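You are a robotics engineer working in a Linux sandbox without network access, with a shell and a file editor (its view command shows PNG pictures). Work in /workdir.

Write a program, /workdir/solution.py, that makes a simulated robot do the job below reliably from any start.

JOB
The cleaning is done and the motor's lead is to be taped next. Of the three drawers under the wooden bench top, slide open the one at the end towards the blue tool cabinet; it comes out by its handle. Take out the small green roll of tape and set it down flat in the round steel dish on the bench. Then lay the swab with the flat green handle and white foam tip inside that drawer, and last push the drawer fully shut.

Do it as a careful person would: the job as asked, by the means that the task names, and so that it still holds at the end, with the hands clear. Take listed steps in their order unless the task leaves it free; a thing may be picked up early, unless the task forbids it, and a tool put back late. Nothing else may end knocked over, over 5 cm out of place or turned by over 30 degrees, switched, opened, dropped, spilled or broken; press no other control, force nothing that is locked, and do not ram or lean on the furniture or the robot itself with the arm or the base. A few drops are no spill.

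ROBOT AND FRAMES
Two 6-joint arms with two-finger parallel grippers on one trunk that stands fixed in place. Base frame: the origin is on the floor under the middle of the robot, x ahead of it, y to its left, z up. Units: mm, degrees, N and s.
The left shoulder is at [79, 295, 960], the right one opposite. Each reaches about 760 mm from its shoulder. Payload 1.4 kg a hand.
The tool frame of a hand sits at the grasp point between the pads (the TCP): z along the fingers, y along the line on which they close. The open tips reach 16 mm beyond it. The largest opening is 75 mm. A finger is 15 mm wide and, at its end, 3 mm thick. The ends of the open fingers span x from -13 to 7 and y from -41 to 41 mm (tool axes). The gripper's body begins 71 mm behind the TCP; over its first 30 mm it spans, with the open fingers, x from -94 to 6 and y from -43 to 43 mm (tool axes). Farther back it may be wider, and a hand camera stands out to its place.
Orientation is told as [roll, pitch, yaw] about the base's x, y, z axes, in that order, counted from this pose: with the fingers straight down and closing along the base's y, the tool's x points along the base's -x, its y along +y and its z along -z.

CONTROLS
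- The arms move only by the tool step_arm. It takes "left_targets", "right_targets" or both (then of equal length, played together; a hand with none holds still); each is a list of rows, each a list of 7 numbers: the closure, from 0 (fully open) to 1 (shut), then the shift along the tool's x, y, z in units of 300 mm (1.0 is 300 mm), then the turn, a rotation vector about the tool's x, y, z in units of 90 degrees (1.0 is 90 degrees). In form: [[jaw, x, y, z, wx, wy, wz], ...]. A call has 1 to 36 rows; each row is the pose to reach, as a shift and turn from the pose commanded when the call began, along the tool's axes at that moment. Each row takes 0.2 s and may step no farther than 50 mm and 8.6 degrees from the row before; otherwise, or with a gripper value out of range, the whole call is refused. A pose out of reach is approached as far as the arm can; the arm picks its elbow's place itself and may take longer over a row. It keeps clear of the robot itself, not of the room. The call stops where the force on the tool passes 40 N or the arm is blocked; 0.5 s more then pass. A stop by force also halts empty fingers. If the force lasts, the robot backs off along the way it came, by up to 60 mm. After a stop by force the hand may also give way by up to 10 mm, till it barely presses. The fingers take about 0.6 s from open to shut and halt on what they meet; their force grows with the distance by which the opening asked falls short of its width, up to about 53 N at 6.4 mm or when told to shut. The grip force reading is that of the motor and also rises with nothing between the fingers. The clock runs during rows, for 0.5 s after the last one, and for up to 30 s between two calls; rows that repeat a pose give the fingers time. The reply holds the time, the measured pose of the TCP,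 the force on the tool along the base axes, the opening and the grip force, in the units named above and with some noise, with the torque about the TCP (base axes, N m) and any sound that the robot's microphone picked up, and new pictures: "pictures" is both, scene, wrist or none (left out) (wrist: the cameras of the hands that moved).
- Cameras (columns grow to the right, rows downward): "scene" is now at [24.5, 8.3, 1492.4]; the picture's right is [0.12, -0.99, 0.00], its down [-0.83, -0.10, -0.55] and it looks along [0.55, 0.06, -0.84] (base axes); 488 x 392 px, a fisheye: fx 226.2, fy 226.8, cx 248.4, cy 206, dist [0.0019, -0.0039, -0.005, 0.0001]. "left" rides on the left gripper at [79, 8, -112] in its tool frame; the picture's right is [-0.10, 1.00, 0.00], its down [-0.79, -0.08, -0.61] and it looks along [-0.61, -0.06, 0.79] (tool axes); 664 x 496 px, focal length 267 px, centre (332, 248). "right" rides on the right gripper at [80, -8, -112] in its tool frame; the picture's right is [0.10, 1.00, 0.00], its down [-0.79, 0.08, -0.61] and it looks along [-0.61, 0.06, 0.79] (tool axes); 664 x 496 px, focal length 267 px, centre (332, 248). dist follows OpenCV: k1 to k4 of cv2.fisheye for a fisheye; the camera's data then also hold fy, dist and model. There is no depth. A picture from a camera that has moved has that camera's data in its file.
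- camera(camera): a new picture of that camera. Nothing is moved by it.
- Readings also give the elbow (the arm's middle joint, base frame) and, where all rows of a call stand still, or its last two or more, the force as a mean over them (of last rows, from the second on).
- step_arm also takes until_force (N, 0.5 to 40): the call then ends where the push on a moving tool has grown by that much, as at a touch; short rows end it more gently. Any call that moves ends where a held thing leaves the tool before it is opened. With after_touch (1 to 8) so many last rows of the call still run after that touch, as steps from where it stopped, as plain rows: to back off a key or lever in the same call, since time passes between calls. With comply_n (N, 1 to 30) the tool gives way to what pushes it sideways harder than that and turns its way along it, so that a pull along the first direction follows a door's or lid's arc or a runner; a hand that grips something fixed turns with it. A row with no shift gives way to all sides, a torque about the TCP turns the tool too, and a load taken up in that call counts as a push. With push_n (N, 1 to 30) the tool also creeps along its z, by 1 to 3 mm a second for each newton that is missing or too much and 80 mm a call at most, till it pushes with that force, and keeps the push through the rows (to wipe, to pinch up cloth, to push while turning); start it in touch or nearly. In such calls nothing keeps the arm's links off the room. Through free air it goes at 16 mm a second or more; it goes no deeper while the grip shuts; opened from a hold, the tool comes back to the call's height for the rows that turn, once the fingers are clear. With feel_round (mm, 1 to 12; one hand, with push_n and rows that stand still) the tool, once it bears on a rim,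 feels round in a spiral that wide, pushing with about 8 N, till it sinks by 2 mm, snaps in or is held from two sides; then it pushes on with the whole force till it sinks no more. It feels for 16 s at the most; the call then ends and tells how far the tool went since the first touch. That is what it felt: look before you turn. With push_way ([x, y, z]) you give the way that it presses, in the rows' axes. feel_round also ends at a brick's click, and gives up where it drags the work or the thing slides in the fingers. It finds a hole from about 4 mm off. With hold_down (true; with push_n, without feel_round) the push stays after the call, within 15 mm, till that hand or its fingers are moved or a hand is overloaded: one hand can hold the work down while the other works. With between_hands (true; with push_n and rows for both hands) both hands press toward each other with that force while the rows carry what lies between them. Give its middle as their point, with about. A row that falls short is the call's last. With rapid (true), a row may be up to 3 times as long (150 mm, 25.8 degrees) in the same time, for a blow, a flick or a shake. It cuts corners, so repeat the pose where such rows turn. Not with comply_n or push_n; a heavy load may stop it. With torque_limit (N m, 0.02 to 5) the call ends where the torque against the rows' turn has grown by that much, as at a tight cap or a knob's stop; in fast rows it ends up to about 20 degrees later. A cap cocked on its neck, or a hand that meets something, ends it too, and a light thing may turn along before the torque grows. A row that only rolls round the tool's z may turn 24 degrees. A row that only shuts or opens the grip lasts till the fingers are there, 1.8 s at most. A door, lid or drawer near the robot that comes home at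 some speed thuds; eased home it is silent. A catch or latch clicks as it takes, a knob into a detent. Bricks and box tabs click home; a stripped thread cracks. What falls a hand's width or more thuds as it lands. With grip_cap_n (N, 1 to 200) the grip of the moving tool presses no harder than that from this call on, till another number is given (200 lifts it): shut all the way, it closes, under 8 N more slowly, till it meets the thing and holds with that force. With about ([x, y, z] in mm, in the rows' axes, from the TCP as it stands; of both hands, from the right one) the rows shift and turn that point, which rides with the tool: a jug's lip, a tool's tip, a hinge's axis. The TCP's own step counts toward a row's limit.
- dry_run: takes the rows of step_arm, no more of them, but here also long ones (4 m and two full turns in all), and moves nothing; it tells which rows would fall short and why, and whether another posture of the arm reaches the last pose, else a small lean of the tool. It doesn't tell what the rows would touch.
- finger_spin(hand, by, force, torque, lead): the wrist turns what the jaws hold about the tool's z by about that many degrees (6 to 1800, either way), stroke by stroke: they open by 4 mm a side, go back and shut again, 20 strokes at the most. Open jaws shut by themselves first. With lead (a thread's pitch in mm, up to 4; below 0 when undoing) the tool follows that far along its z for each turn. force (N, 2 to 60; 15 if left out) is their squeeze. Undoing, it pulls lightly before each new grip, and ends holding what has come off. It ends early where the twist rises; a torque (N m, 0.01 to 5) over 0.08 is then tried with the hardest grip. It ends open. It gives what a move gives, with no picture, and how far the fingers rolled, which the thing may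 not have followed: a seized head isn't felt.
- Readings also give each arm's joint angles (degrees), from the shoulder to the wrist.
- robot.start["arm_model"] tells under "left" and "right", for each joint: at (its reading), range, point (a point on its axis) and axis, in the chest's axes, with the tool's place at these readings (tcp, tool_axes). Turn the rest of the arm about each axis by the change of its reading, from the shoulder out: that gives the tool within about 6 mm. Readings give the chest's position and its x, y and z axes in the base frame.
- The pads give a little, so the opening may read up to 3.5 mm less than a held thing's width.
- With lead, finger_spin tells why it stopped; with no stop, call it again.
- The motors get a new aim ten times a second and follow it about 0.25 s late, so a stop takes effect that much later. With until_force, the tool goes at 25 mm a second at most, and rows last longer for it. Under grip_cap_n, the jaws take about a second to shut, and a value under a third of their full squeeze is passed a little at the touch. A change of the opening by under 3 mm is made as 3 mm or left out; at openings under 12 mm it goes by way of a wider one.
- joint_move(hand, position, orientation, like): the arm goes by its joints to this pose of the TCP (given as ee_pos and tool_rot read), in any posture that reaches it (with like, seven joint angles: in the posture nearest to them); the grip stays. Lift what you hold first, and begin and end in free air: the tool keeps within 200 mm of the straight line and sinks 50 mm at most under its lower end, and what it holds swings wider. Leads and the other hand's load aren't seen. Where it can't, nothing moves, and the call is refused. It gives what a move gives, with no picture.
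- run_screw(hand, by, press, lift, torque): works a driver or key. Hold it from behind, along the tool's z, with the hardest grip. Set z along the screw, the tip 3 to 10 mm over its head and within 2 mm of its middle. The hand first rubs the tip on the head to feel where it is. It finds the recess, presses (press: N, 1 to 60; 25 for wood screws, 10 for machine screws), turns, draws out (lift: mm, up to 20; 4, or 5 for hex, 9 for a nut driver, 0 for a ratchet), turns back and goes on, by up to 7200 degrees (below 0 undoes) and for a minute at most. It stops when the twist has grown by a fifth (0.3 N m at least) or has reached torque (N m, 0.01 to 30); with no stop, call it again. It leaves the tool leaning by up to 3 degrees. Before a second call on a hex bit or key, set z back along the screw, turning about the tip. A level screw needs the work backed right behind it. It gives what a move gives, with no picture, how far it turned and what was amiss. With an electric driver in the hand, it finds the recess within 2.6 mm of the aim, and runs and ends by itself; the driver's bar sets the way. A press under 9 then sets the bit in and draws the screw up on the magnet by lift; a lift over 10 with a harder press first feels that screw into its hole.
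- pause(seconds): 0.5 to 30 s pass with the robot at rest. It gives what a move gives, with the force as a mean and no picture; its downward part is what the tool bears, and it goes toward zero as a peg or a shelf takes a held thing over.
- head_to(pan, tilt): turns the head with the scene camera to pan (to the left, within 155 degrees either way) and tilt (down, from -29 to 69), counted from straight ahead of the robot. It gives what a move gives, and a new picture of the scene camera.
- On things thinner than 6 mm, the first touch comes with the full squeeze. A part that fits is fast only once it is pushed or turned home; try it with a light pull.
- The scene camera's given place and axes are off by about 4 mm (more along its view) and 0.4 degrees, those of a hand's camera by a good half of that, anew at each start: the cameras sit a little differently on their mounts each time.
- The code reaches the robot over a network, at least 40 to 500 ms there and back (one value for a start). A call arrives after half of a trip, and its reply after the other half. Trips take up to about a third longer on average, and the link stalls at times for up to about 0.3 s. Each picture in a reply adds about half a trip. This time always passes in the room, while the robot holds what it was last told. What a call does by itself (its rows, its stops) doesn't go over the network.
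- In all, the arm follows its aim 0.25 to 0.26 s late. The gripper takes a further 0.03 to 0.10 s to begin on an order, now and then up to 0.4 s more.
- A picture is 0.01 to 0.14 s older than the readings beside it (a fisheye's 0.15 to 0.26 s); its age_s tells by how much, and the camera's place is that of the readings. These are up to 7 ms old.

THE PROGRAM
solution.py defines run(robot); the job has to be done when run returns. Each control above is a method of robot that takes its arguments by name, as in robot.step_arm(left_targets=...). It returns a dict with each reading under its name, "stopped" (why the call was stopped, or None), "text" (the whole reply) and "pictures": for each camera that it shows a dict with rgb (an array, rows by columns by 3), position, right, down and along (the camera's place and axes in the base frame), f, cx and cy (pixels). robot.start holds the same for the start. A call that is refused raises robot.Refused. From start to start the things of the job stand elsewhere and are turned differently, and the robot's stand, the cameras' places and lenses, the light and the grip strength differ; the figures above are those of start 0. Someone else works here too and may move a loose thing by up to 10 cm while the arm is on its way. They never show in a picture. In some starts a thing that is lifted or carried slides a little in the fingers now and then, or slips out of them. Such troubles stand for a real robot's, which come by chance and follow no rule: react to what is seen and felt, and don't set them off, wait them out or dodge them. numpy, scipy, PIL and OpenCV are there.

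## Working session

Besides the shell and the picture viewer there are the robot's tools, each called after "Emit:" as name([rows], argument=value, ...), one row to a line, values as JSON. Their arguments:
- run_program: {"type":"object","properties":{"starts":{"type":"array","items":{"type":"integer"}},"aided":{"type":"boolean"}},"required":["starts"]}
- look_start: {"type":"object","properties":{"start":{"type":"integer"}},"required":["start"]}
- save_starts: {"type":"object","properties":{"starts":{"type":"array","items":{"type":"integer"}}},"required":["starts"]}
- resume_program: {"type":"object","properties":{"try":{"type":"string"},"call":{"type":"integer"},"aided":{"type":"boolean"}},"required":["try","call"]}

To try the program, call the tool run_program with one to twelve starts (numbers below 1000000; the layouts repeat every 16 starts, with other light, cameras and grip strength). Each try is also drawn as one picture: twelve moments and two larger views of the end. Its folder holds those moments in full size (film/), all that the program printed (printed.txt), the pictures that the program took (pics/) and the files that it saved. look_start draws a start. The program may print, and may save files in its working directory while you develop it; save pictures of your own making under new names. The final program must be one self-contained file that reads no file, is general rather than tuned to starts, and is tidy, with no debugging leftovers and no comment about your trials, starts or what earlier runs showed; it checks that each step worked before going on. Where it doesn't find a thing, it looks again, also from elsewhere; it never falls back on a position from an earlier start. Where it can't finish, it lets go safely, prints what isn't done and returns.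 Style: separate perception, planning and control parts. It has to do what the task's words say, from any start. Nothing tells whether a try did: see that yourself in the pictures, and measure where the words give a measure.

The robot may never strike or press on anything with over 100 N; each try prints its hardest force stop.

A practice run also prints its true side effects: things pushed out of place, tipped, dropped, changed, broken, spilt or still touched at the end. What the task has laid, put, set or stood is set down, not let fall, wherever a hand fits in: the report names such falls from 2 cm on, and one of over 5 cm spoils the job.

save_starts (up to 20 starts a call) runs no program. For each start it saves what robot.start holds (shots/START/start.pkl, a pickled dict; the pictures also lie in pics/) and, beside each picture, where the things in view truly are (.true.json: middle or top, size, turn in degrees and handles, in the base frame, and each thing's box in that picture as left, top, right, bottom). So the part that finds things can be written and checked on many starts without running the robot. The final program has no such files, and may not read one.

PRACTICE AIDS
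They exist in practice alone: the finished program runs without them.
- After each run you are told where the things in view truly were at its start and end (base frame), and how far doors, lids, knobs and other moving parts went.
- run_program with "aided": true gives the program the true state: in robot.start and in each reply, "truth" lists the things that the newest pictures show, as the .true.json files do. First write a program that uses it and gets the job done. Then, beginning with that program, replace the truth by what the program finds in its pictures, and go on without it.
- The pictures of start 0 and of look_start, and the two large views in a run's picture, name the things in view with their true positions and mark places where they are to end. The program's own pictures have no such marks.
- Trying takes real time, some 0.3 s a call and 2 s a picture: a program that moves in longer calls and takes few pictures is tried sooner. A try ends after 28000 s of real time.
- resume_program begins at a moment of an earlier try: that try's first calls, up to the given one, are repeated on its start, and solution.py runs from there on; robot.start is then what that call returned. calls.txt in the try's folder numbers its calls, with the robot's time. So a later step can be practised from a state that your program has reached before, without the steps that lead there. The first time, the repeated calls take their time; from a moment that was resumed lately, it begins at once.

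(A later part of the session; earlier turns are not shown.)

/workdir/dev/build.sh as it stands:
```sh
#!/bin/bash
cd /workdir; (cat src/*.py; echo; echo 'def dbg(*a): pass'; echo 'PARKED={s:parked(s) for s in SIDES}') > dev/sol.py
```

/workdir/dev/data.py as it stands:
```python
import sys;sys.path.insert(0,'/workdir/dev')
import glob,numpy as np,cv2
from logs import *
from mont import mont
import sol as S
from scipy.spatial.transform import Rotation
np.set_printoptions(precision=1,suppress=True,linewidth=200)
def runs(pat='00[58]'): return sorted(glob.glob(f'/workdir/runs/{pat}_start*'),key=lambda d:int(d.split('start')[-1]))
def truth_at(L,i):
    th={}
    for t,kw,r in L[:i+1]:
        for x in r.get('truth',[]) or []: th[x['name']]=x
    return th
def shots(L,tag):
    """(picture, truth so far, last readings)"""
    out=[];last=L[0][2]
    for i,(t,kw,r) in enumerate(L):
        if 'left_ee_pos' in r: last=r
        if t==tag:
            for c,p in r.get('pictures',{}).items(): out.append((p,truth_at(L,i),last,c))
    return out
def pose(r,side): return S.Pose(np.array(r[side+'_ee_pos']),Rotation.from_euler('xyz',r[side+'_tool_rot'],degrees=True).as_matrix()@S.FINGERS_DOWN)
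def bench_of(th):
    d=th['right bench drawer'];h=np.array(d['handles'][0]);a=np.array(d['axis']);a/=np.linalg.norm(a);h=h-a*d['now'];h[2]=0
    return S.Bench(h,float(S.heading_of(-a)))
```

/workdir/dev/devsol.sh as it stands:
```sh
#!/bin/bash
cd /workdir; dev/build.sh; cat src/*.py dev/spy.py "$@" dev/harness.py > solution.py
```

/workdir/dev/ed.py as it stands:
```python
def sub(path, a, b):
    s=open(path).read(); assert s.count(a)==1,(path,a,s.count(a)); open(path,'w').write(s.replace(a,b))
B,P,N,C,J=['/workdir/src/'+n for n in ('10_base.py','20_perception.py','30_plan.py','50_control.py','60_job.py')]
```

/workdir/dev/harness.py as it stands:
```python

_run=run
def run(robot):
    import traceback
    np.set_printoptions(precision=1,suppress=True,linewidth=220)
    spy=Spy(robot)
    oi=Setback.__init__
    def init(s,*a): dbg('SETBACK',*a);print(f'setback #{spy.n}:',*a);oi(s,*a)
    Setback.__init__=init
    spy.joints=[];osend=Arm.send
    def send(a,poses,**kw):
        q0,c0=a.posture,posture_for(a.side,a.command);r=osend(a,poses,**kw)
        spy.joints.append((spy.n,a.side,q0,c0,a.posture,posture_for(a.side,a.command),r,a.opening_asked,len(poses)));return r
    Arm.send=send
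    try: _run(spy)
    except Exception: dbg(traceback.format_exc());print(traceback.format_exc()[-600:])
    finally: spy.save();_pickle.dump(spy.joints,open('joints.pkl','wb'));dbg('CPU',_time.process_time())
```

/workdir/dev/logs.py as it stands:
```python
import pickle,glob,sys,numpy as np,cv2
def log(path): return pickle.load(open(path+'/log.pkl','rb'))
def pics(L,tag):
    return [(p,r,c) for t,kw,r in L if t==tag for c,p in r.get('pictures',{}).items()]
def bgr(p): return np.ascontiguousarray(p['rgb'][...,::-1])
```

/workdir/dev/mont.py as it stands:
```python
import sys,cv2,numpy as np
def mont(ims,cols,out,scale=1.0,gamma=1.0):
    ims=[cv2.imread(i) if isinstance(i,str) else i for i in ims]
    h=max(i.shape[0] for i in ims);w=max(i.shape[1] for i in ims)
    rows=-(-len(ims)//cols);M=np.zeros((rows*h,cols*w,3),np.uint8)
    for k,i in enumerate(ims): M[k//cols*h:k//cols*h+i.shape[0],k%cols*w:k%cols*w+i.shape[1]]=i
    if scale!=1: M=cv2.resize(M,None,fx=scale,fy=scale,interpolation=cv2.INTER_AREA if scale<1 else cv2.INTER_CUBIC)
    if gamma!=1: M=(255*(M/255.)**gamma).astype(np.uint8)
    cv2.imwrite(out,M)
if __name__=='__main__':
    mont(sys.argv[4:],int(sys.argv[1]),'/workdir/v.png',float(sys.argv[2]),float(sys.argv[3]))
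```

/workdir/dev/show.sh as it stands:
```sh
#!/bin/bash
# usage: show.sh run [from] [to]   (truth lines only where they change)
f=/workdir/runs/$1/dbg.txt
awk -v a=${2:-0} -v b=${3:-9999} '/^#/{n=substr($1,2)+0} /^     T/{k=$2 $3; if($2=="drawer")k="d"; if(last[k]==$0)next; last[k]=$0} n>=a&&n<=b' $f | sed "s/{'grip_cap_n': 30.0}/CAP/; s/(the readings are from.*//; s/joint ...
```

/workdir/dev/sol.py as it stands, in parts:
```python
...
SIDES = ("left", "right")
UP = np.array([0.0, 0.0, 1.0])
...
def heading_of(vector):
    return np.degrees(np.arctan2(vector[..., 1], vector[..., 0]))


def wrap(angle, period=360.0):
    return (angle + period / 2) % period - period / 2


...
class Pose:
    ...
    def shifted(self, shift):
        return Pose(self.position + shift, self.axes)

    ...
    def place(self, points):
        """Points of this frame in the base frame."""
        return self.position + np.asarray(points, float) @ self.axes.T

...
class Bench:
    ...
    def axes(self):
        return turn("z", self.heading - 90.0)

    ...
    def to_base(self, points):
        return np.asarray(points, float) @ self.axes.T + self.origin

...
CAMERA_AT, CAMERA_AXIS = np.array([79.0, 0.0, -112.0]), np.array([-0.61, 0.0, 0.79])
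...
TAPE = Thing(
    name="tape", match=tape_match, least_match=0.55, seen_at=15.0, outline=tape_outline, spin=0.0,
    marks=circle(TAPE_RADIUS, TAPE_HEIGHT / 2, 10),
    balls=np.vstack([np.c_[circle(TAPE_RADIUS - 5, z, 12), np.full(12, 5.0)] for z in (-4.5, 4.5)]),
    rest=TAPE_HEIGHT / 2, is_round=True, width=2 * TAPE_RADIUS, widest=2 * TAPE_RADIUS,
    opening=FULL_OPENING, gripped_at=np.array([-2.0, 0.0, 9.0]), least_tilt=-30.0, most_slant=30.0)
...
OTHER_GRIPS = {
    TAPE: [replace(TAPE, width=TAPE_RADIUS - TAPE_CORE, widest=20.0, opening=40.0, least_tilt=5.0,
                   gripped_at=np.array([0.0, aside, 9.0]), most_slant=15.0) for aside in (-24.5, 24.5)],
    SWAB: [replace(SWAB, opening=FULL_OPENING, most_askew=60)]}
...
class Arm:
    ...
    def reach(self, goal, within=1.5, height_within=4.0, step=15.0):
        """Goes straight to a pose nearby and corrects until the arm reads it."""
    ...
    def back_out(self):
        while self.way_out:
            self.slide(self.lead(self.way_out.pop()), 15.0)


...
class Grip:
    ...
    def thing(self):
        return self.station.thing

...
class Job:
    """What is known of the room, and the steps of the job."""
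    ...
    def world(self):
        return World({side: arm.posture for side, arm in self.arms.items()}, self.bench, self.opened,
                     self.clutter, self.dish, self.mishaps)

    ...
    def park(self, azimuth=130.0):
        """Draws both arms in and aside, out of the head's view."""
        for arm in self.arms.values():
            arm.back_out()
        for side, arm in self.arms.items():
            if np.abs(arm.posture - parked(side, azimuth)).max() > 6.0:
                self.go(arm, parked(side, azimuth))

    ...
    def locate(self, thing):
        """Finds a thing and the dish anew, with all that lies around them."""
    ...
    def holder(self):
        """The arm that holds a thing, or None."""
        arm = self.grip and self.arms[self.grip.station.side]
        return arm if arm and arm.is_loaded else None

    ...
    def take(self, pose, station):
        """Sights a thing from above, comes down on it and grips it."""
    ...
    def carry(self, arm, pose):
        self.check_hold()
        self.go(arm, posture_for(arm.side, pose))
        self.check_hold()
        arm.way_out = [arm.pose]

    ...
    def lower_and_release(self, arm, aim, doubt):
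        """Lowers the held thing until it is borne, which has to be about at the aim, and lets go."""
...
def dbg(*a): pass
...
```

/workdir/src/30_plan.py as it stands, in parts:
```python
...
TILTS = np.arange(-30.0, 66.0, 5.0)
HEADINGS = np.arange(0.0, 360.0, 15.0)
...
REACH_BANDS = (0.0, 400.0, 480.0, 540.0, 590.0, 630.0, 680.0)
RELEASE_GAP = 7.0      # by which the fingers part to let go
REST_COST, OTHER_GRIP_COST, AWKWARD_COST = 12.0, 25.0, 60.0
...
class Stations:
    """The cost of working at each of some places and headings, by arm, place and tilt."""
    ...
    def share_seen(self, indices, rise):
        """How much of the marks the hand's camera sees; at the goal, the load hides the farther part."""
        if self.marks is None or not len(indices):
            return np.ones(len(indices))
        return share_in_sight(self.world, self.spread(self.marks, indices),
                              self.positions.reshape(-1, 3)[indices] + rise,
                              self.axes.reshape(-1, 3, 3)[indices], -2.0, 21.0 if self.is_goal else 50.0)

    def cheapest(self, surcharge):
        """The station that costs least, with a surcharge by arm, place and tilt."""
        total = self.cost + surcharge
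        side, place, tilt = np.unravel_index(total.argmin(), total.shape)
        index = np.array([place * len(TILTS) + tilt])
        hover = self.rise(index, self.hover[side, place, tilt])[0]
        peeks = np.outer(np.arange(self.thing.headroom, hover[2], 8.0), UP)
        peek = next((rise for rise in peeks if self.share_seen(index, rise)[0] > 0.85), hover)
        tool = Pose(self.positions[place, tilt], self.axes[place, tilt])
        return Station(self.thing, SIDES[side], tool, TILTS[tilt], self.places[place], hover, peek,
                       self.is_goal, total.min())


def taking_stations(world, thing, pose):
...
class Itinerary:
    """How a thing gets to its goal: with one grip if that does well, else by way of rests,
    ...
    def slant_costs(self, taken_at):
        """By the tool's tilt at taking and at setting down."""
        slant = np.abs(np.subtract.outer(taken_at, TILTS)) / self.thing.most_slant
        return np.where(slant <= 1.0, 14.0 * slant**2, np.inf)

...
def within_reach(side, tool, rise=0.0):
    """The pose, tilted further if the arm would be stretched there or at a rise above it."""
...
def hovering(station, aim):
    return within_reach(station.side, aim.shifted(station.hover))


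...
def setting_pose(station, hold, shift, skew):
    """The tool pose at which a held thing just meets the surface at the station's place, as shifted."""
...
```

View /workdir/v.png

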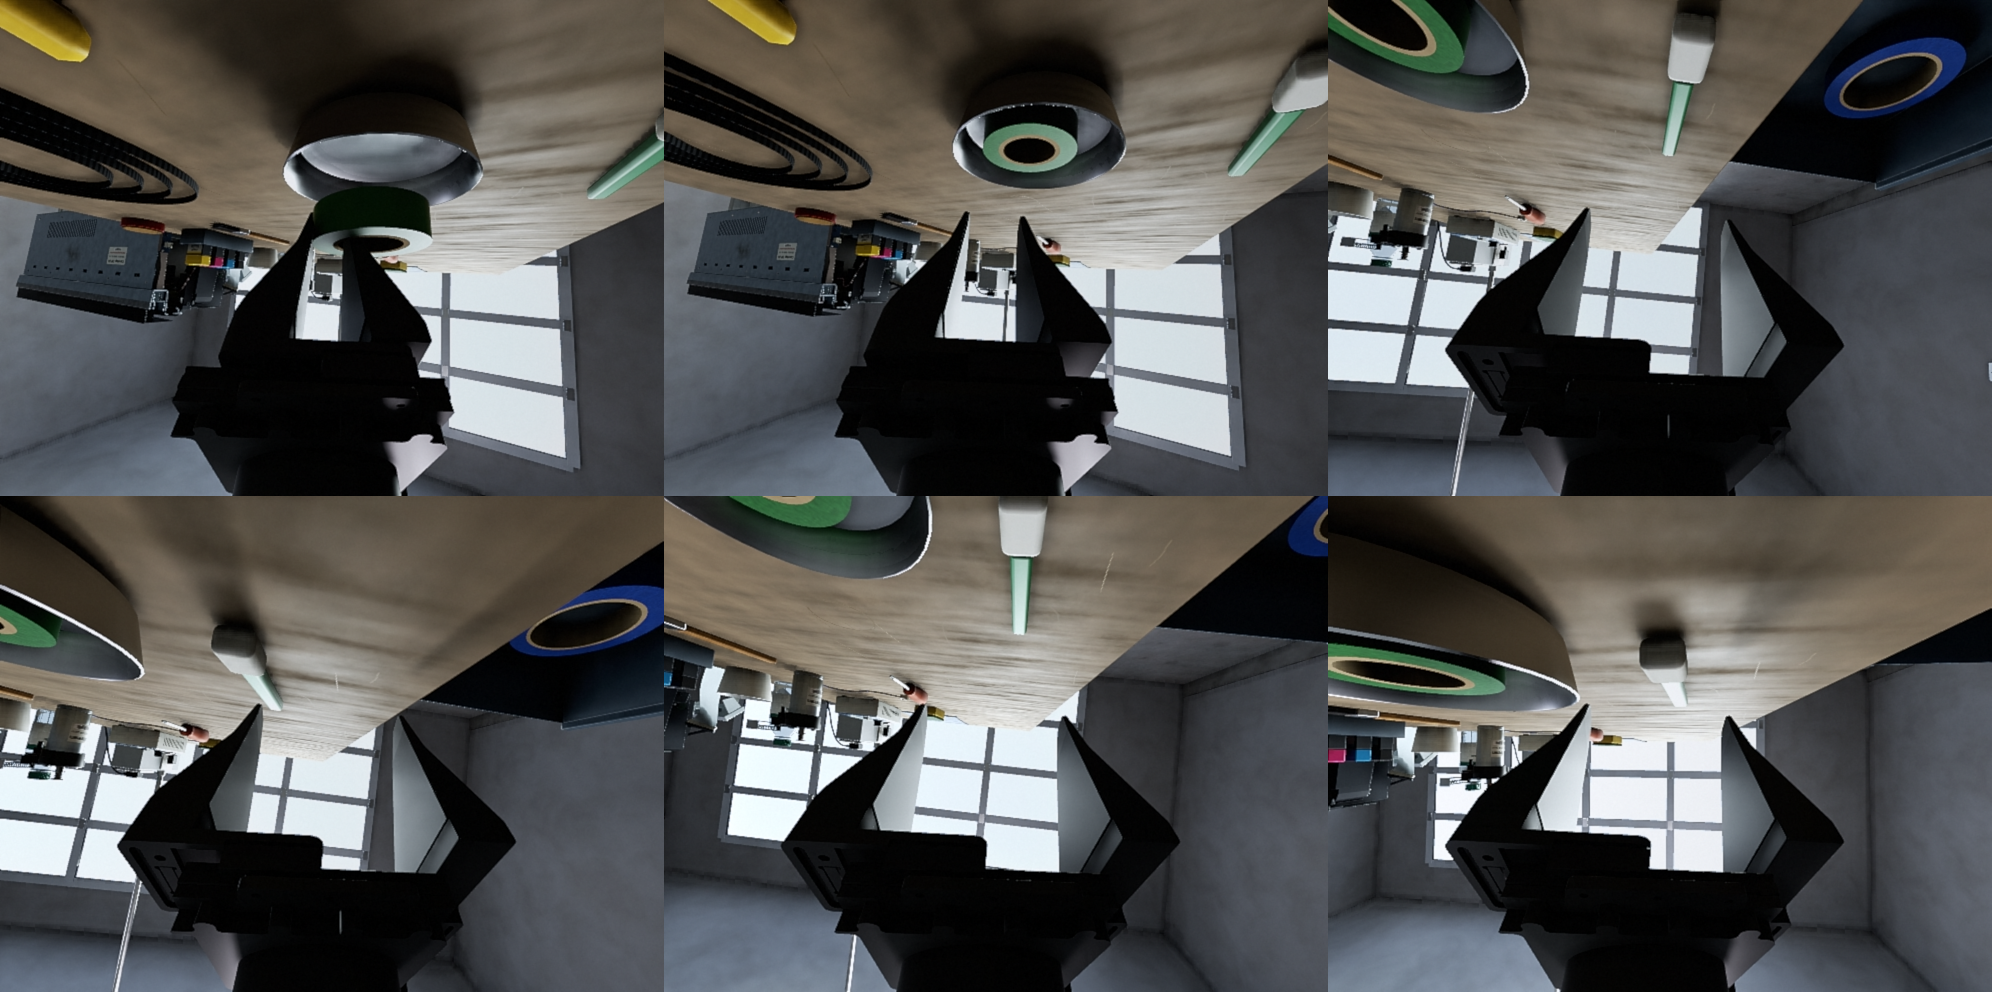

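```bash
cd /workdir/dev; cat > e4.py <<'E'
from ed import *
sub(P,"widest=20.0, opening=40.0","widest=22.0, opening=40.0")
sub(P,"for aside in (-24.5, 24.5)","for aside in (-23.0, 23.0)")
sub(N,'''        peeks = np.outer(np.arange(self.thing.headroom, hover[2], 8.0), UP)
        peek = next((rise for rise in peeks if self.share_seen(index, rise)[0] > 0.85), hover)
        tool = Pose(self.positions[place, tilt], self.axes[place, tilt])
''','''        tool = Pose(self.positions[place, tilt], self.axes[place, tilt])
        camera = tool.place(CAMERA_AT)[2] - self.places[place, 2]
        peeks = np.outer(np.arange(max(self.thing.headroom, LOWEST_VIEW - camera), hover[2], 8.0), UP)
        peek = next((rise for rise in peeks if self.share_seen(index, rise)[0] > 0.85), hover)
''')
sub(N,'''RELEASE_GAP = 7.0 ''','''LOWEST_VIEW = 72.0     # of a hand's camera over a thing; from lower down, glare hides its colour
RELEASE_GAP = 7.0 ''')
E
python3 e4.py; cat > force_askew.py <<'E'

_ts=taking_stations
def taking_stations(world,thing,pose):
    st=_ts(world,thing,pose)
    if not thing.is_round and len(world.mishaps)<3:
        askew=np.abs(wrap(st.headings-heading_of(pose.axes[:,0]),180.0))
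        st.cost[:,askew<(55 if int(abs(pose.position[0]))%3 else 45)]+=300
        st.cost[:,:,TILTS<40]+=40
    return st
E
cat > stage.py <<'E'

def _stage(job):
    pose=job.locate(TAPE);job.park();b=job.bench;W=job.world
    for u,v in STAGE:
        target=b.to_base([u,v-job.opened,677.]);back=b.axes@[-14.*(u>135),16.*(v<100),0]
        best=None
        for g in OTHER_GRIPS[TAPE]:
            takes=taking_stations(W,g,pose);puts=Stations(W,g,target,HEADINGS)
            sl=Itinerary(W,g).slant_costs(TILTS)
            onward=(sl+puts.cost.min(1)[:,None,:]).min(2)
            t=takes.cheapest(onward[:,None])
            if np.isfinite(t.cost) and (best is None or t.cost<best[0].cost):
                oa=np.where(np.array(SIDES)==t.side,0,np.inf)[:,None,None]
                best=t,puts.cheapest(oa+Itinerary(W,g).slant_costs(t.tilt))
        if best: break
    else: print('not staged');return
    t,p=best;print('staging at',u,v);job.take(pose,t);arm=job.holder();arm.back_out();g=job.grip
    aim=setting_pose(p,g.hold,g.shift,g.skew);a0=within_reach(arm.side,aim.shifted(back))
    job.carry(arm,hovering(p,a0));arm.reach(a0.shifted(35*UP),within=4,height_within=8);arm.reach(a0.shifted(7*UP),within=3,height_within=4)
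    arm.reach(aim.shifted(7*UP),within=2,height_within=4);arm.way_out=[hovering(p,aim),aim.shifted(35*UP)]
    job.lower_and_release(arm,aim,30.);dbg('STAGED')
_od=Job.open_drawer
def _open(job):
    r=_od(job)
    try: _stage(job)
    except Setback as e: print('staging failed',e)
    return r
Job.open_drawer=_open
E
echo 'STAGE=[(152,88),(110,88),(70,88)]' > stage_a.py; ./devsol.sh dev/force_askew.py dev/stage_a.py dev/stage.py
```

```text
(no output)
```

Emit:
run_program(starts=[32,35,36,38,39,41,43,45], aided=true)

```text
start 32: the program ran to its end; ended at 445 s after 185 calls; force stops 0; side effects: none; picture: runs/035_start32/film.png
truly, at the start (base frame, mm): right bench drawer middle [750.0, 254.0, 691.0], slid to 0.0 (shut 0.0, open 330.0); steel parts dish middle [692.0, 346.0, 813.0], turned 125.0 degrees; foam swab middle [439.0, 443.0, 806.0], turned -31.0 degrees
truly, at the end (base frame, mm): right bench drawer middle [750.0, 254.0, 691.0], slid to -0.0 (shut 0.0, open 330.0); insulating tape middle [694.0, 346.0, 813.0], turned 116.0 degrees; steel parts dish middle [692.0, 346.0, 813.0], turned 125.0 degrees
truly, parts that move: right bench drawer slides from 0 (shut) to 330 (open) mm: 0 at the start, 0 to 292.7 on the way, -0 at the end; middle bench drawer slides from 0 (shut) to 330 (open) mm: 0 at the start, 0 to 0 on the way, 0 at the end; left bench drawer slides from 0 (shut) to 330 (open) mm: 0 at the start, 0 to 0 on the way, 0 at the end; motor pulley turns from 0 (shut) to 360 (open) degrees: -0 at the start, -0 to -0 on the way, -0 at the end
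staging at 152 88
Done: the tape is in the dish, and the swab is in the shut drawer.

start 35: the program ran to its end; ended at 1127 s after 348 calls; force stops 0; side effects: none; picture: runs/035_start35/film.png
truly, at the start (base frame, mm): right bench drawer middle [715.0, 147.0, 691.0], slid to 0.0 (shut 0.0, open 330.0); steel parts dish middle [651.0, 396.0, 813.0], turned -54.0 degrees; foam swab middle [430.0, 235.0, 806.0], turned 114.0 degrees; middle bench drawer middle [417.0, 445.0, 691.0], slid to 0.0 (shut 0.0, open 330.0)
truly, at the end (base frame, mm): right bench drawer middle [503.0, -65.0, 691.0], slid to 299.9 (shut 0.0, open 330.0); insulating tape middle [540.0, -251.0, 677.0], turned 140.0 degrees; steel parts dish middle [651.0, 396.0, 813.0], turned -54.0 degrees; foam swab middle [430.0, 235.0, 806.0], turned 114.0 degrees; right bench drawer inside top [524.0, -43.0, 667.0], turned -45.0 degrees; left bench drawer middle [119.0, 743.0, 691.0], slid to 0.0 (shut 0.0, open 330.0)
truly, parts that move: right bench drawer slides from 0 (shut) to 330 (open) mm: 0 at the start, 0 to 307.4 on the way, 299.9 at the end; middle bench drawer slides from 0 (shut) to 330 (open) mm: 0 at the start, 0 to 0 on the way, 0 at the end; left bench drawer slides from 0 (shut) to 330 (open) mm: 0 at the start, 0 to 0 on the way, 0 at the end
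staging at 152 88
setback #83: the tape is not to be seen
setback #107: the tape is not to be seen
setback #131: the tape is not to be seen
setback #155: the tape is not to be seen
setback #179: the tape is not to be seen
setback #203: the tape is not to be seen
setback #227: the tape is not to be seen
setback #251: the tape is not to be seen
setback #275: the tape is not to be seen
setback #299: the tape is not to be seen
setback #323: the tape is not to be seen
setback #347: the tape is not to be seen
setback #347: the tape is not to be seen
Gave up because the tape is not to be seen. Not done: set the tape in the dish; lay the swab in the drawer; shut the drawer.

start 36: the program ran to its end; ended at 1099 s after 360 calls; force stops 0; side effects: none; picture: runs/035_start36/film.png
truly, at the start (base frame, mm): right bench drawer middle [750.0, 254.0, 691.0], slid to 0.0 (shut 0.0, open 330.0); steel parts dish middle [744.0, 482.0, 813.0], turned -162.0 degrees; foam swab middle [708.0, 209.0, 806.0], turned 34.0 degrees
truly, at the end (base frame, mm): right bench drawer middle [545.0, 49.0, 691.0], slid to 289.6 (shut 0.0, open 330.0); insulating tape middle [587.0, -128.0, 677.0], turned -96.0 degrees; steel parts dish middle [744.0, 482.0, 813.0], turned -162.0 degrees; foam swab middle [708.0, 209.0, 806.0], turned 34.0 degrees; right bench drawer inside top [567.0, 71.0, 667.0], turned -45.0 degrees
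truly, parts that move: right bench drawer slides from 0 (shut) to 330 (open) mm: 0 at the start, 0 to 292.2 on the way, 289.6 at the end; middle bench drawer slides from 0 (shut) to 330 (open) mm: 0 at the start, 0 to 0 on the way, 0 at the end; left bench drawer slides from 0 (shut) to 330 (open) mm: 0 at the start, 0 to 0 on the way, 0 at the end; motor pulley turns from 0 (shut) to 360 (open) degrees: -0 at the start, -0 to -0 on the way, -0 at the end
staging at 152 88
setback #95: the tape is not to be seen
setback #119: the tape is not to be seen
setback #143: the tape is not to be seen
setback #167: the tape is not to be seen
setback #191: the tape is not to be seen
setback #215: the tape is not to be seen
setback #239: the tape is not to be seen
setback #263: the tape is not to be seen
setback #287: the tape is not to be seen
setback #311: the tape is not to be seen
setback #335: the tape is not to be seen
setback #359: the tape is not to be seen
setback #359: the tape is not to be seen
Gave up because the tape is not to be seen. Not done: set the tape in the dish; lay the swab in the drawer; shut the drawer.

start 38: the program ran to its end; ended at 456 s after 165 calls; force stops 0; side effects: none; picture: runs/035_start38/film.png
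truly, at the start (base frame, mm): right bench drawer middle [501.0, 610.0, 691.0], slid to 0.0 (shut 0.0, open 330.0); steel parts dish middle [206.0, 627.0, 813.0], turned -12.0 degrees; foam swab middle [307.0, 497.0, 806.0], turned 11.0 degrees; star screwdriver middle [116.0, 735.0, 813.0], turned 90.0 degrees; middle bench drawer middle [80.0, 610.0, 691.0], slid to 0.0 (shut 0.0, open 330.0); felt oiler middle [426.0, 728.0, 807.0], turned 3.0 degrees; carriage motor middle [110.0, 955.0, 859.0], turned 0.0 degrees
truly, at the end (base frame, mm): right bench drawer middle [501.0, 610.0, 691.0], slid to -0.0 (shut 0.0, open 330.0); insulating tape middle [205.0, 629.0, 813.0], turned 11.0 degrees; steel parts dish middle [206.0, 627.0, 813.0], turned -12.0 degrees; middle bench drawer middle [80.0, 610.0, 691.0], slid to 0.0 (shut 0.0, open 330.0); left bench drawer middle [-341.0, 610.0, 691.0], slid to 0.0 (shut 0.0, open 330.0)
truly, parts that move: right bench drawer slides from 0 (shut) to 330 (open) mm: 0 at the start, 0 to 291.5 on the way, -0 at the end; middle bench drawer slides from 0 (shut) to 330 (open) mm: 0 at the start, 0 to 0 on the way, 0 at the end; left bench drawer slides from 0 (shut) to 330 (open) mm: 0 at the start, 0 to 0 on the way, 0 at the end; motor pulley turns from 0 (shut) to 360 (open) degrees: -0 at the start, -0 to -0 on the way, -0 at the end
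staging at 152 88
Done: the tape is in the dish, and the swab is in the shut drawer.

start 39: the program ran to its end; ended at 1081 s after 353 calls; force stops 0; side effects: none; picture: runs/035_start39/film.png
truly, at the start (base frame, mm): right bench drawer middle [821.0, 183.0, 691.0], slid to 0.0 (shut 0.0, open 330.0); steel parts dish middle [693.0, 356.0, 813.0], turned 142.0 degrees; foam swab middle [574.0, 417.0, 806.0], turned -123.0 degrees; middle bench drawer middle [523.0, 481.0, 691.0], slid to 0.0 (shut 0.0, open 330.0)
truly, at the end (base frame, mm): right bench drawer middle [616.0, -22.0, 691.0], slid to 289.6 (shut 0.0, open 330.0); insulating tape middle [602.0, -149.0, 677.0], turned -110.0 degrees; steel parts dish middle [693.0, 356.0, 813.0], turned 142.0 degrees; foam swab middle [574.0, 417.0, 806.0], turned -123.0 degrees; right bench drawer inside top [637.0, 0.0, 667.0], turned -45.0 degrees
truly, parts that move: right bench drawer slides from 0 (shut) to 330 (open) mm: 0 at the start, 0 to 292 on the way, 289.6 at the end; middle bench drawer slides from 0 (shut) to 330 (open) mm: 0 at the start, 0 to 0 on the way, 0 at the end; left bench drawer slides from 0 (shut) to 330 (open) mm: 0 at the start, 0 to 0 on the way, 0 at the end; motor pulley turns from 0 (shut) to 360 (open) degrees: -0 at the start, -0 to -0 on the way, -0 at the end
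staging at 70 88
setback #88: the tape is not to be seen
setback #112: the tape is not to be seen
setback #136: the tape is not to be seen
setback #160: the tape is not to be seen
setback #184: the tape is not to be seen
setback #208: the tape is not to be seen
setback #232: the tape is not to be seen
setback #256: the tape is not to be seen
setback #280: the tape is not to be seen
setback #304: the tape is not to be seen
setback #328: the tape is not to be seen
setback #352: the tape is not to be seen
setback #352: the tape is not to be seen
Gave up because the tape is not to be seen. Not done: set the tape in the dish; lay the swab in the drawer; shut the drawer.

start 41: the program ran to its end; ended at 1284 s after 491 calls; force stops 0; side effects: none; picture: runs/035_start41/film.png
truly, at the start (base frame, mm): right bench drawer middle [821.0, 42.0, 691.0], slid to 0.0 (shut 0.0, open 330.0); foam swab middle [525.0, 237.0, 806.0], turned 153.0 degrees
truly, at the end (base frame, mm): right bench drawer middle [605.0, -174.0, 691.0], slid to 305.3 (shut 0.0, open 330.0); insulating tape middle [730.0, 169.0, 813.0], turned -29.0 degrees; steel parts dish middle [725.0, 168.0, 813.0], turned 41.0 degrees; foam swab middle [549.0, 165.0, 806.0], turned -134.0 degrees; right bench drawer inside top [626.0, -153.0, 667.0], turned -45.0 degrees
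truly, parts that move: right bench drawer slides from 0 (shut) to 330 (open) mm: 0 at the start, 0 to 306.4 on the way, 305.3 at the end; middle bench drawer slides from 0 (shut) to 330 (open) mm: 0 at the start, 0 to 0 on the way, 0 at the end; left bench drawer slides from 0 (shut) to 330 (open) mm: 0 at the start, 0 to 0 on the way, 0 at the end
staging at 152 88
setback #139: the swab is not where it was
setback #490: the swab is not where it was
Gave up because the swab is not where it was. Not done: lay the swab in the drawer; shut the drawer.

start 43: the program ran to its end; ended at 480 s after 196 calls; force stops 0; side effects: none; picture: runs/035_start43/film.png
truly, at the start (base frame, mm): right bench drawer middle [678.0, -113.0, 691.0], slid to 0.0 (shut 0.0, open 330.0); steel parts dish middle [690.0, -147.0, 813.0], turned -177.0 degrees; foam swab middle [627.0, -16.0, 806.0], turned -133.0 degrees; felt oiler middle [624.0, -335.0, 807.0], turned -132.0 degrees
truly, at the end (base frame, mm): right bench drawer middle [678.0, -113.0, 691.0], slid to -0.0 (shut 0.0, open 330.0); insulating tape middle [694.0, -148.0, 813.0], turned 13.0 degrees; steel parts dish middle [690.0, -147.0, 813.0], turned -177.0 degrees
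truly, parts that move: right bench drawer slides from 0 (shut) to 330 (open) mm: 0 at the start, 0 to 304.2 on the way, -0 at the end; middle bench drawer slides from 0 (shut) to 330 (open) mm: 0 at the start, 0 to 0 on the way, 0 at the end
staging at 152 88
Done: the tape is in the dish, and the swab is in the shut drawer.

start 45: the program ran to its end; ended at 1499 s after 421 calls; force stops 0; side effects: insulating tape was dropped, not set down; insulating tape doesn't lie flat; insulating tape was let fall 5 cm into its place; picture: runs/035_start45/film.png
truly, at the start (base frame, mm): right bench drawer middle [607.0, -43.0, 691.0], slid to 0.0 (shut 0.0, open 330.0); steel parts dish middle [630.0, -128.0, 813.0], turned 69.0 degrees; foam swab middle [451.0, -119.0, 806.0], turned -101.0 degrees; felt oiler middle [541.0, -276.0, 807.0], turned -132.0 degrees; new belt clip middle [675.0, -414.0, 810.0], turned -135.0 degrees
truly, at the end (base frame, mm): right bench drawer middle [397.0, 167.0, 691.0], slid to 296.7 (shut 0.0, open 330.0); insulating tape middle [240.0, 109.0, 699.0], turned -146.0 degrees; steel parts dish middle [630.0, -128.0, 813.0], turned 69.0 degrees; foam swab middle [451.0, -119.0, 806.0], turned -101.0 degrees; right bench drawer inside top [419.0, 145.0, 667.0], turned -135.0 degrees
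truly, parts that move: right bench drawer slides from 0 (shut) to 330 (open) mm: 0 at the start, 0 to 302.2 on the way, 296.7 at the end; middle bench drawer slides from 0 (shut) to 330 (open) mm: 0 at the start, 0 to 0 on the way, 0 at the end
staging at 152 88
setback #46: the left arm was stopped on its way
staging failed the left arm was stopped on its way
setback #78: the tape is not to be seen
setback #109: the tape is not to be seen
setback #140: the tape is not to be seen
setback #171: the tape is not to be seen
setback #202: the tape is not to be seen
setback #233: the tape is not to be seen
setback #264: the tape is not to be seen
setback #295: the tape is not to be seen
setback #326: the tape is not to be seen
setback #357: the tape is not to be seen
setback #388: the tape is not to be seen
setback #419: the tape is not to be seen
setback #419: the tape is not to be seen
Gave up because the tape is not to be seen. Not done: set the tape in the dish; lay the swab in the drawer; shut the drawer.
```

```bash
cd /workdir; cp /tmp/final_033.py solution.py; dev/show.sh 035_start35 55 84; python3 - <<'E'
import sys;sys.path.insert(0,'/workdir/dev')
from data import *
rows=[]
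for s,(a,b) in ((35,(59,83)),(36,(71,95)),(39,(64,88))):
    L=log(f'/workdir/runs/035_start{s}');ims=[]
    for t,kw,r in L:
        if a<kw.get('n',0)<=b:
            for c,p in r.get('pictures',{}).items():
                im=np.clip((np.array(p['rgb'])/255.)**0.7*255,0,255).astype('uint8')[...,::-1]
                ims.append((c,im))
    sc=[i for c,i in ims if c=='scene'];ha=[i for c,i in ims if c!='scene']
    print(s,len(sc),len(ha))
    rows.append(np.hstack([cv2.resize(sc[0][130:290,170:370],(500,400),interpolation=cv2.INTER_CUBIC),cv2.resize(ha[0],(535,400)),cv2.resize(ha[1],(535,400))]))
cv2.imwrite('/workdir/v.png',np.vstack(rows))
E
```

```text
#55 t=136.7 r n=1 p=[561.5 -239.5 685.3] F=[-4.8 1.4 7.3] o=15.7 g=32.1   
     T drawer 302.3
     T tape [541.0 -252.0 678.0] 140.0 2
LOWERED -0.26
#56 t=138.0 r n=2 p=[561.6 -238.7 686.8] F=[-0.1 0.2 0.7] o=15.7 g=31.5   
     T tape [541.0 -252.0 679.0] 140.0 2
#57 t=139.7 r n=3 p=[558.4 -239.8 686.9] F=[-1.1 1.1 0.7] o=26.6 g=0.0 CAP  
     T drawer 299.9
     T tape [542.0 -251.0 677.0] 140.0 0
#58 t=141.6 r n=5 p=[558.5 -240.5 718.8] F=[5.9 2.9 -3.1] o=26.7 g=0.0   
     T tape [540.0 -251.0 677.0] 140.0 0
#59 t=143.5 r n=5 p=[563.5 -240.9 779.1] F=[-1.1 -0.5 -2.9] o=26.7 g=0.0   
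STAGED
#60 t=153.5 r n=32 p=[-121.2 -518.5 1004.4] F=[1.8 1.9 -2.2] o=26.7 g=0.0   
#61 head_to {'pan': 8.818265882936034 'tilt': 55.0} 
OPENED 298.78
#62 head_to {'pan': 43.81826588293603 'tilt': 55.0} 
#63 head_to {'pan': -26.181734117063968 'tilt': 55.0} 
#64 t=163.0 l n=10 p=[59.5 583.4 1004.6] F=[-2.0 1.4 0.8] o=75.0 g=0.0   
#65 t=165.9 r n=10 p=[58.8 -582.5 1004.1] F=[-0.3 4.2 -2.7] o=26.7 g=0.0   
#66 head_to {'pan': 8.818265882936034 'tilt': 55.0} 
#67 t=171.0 l n=10 p=[-120.0 516.6 1003.3] F=[4.4 -2.7 -2.4] o=75.0 g=0.1   
#68 t=173.9 r n=10 p=[-121.3 -517.5 1003.7] F=[-1.2 -1.2 1.6] o=26.7 g=0.1   
#69 t=181.1 l n=29 p=[519.9 172.0 939.1] F=[-3.3 1.4 -0.9] o=75.0 g=0.0   
#70 t=184.2 l n=10 p=[423.1 -56.5 917.7] F=[-8.2 8.5 -2.5] o=75.0 g=0.0   
#71 pause t=186.3 [423.2 -56.6 917.7] [-4.6 5.0 -1.0] [-121.7 -517.4 1003.7] [1.7 1.0 -0.5]
#72 camera {'camera': 'left'} 
#73 t=194.6 l n=33 p=[-19.9 614.6 994.1] F=[-1.8 7.1 2.7] o=75.0 g=0.1   
#74 t=196.9 l n=7 p=[-124.3 520.6 1001.7] F=[-1.9 3.9 2.3] o=75.0 g=0.1   
#75 t=205.5 l n=36 p=[664.2 188.4 921.2] F=[-7.1 1.7 0.5] o=75.0 g=0.1   
#76 t=206.8 l n=2 p=[665.3 175.6 922.3] F=[2.9 0.5 2.0] o=75.0 g=0.1   
#77 pause t=208.8 [665.3 175.4 921.9] [-3.3 0.8 0.5] [-122.1 -517.4 1003.7] [-0.1 1.2 -0.2]
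#78 camera {'camera': 'left'} 
#79 t=217.7 l n=36 p=[-118.7 531.4 998.2] F=[-0.6 0.7 0.3] o=75.0 g=0.0   
#80 t=218.9 l n=2 p=[-124.2 521.6 1000.4] F=[-1.5 3.0 1.9] o=75.0 g=0.1   
#81 t=226.3 l n=30 p=[555.2 335.4 915.8] F=[-6.5 -0.1 -0.9] o=75.0 g=0.0   
#82 pause t=228.4 [555.3 335.3 915.8] [-6.7 -0.2 -1.3] [-122.3 -517.5 1003.7] [0.5 0.0 -0.1]
#83 camera {'camera': 'left'} 
SETBACK the tape is not to be seen
#84 t=235.2 l n=26 p=[-120.4 518.7 1003.3] F=[3.1 -2.1 -2.1] o=75.0 g=0.1   
35 4 3
36 4 3
39 4 3
```

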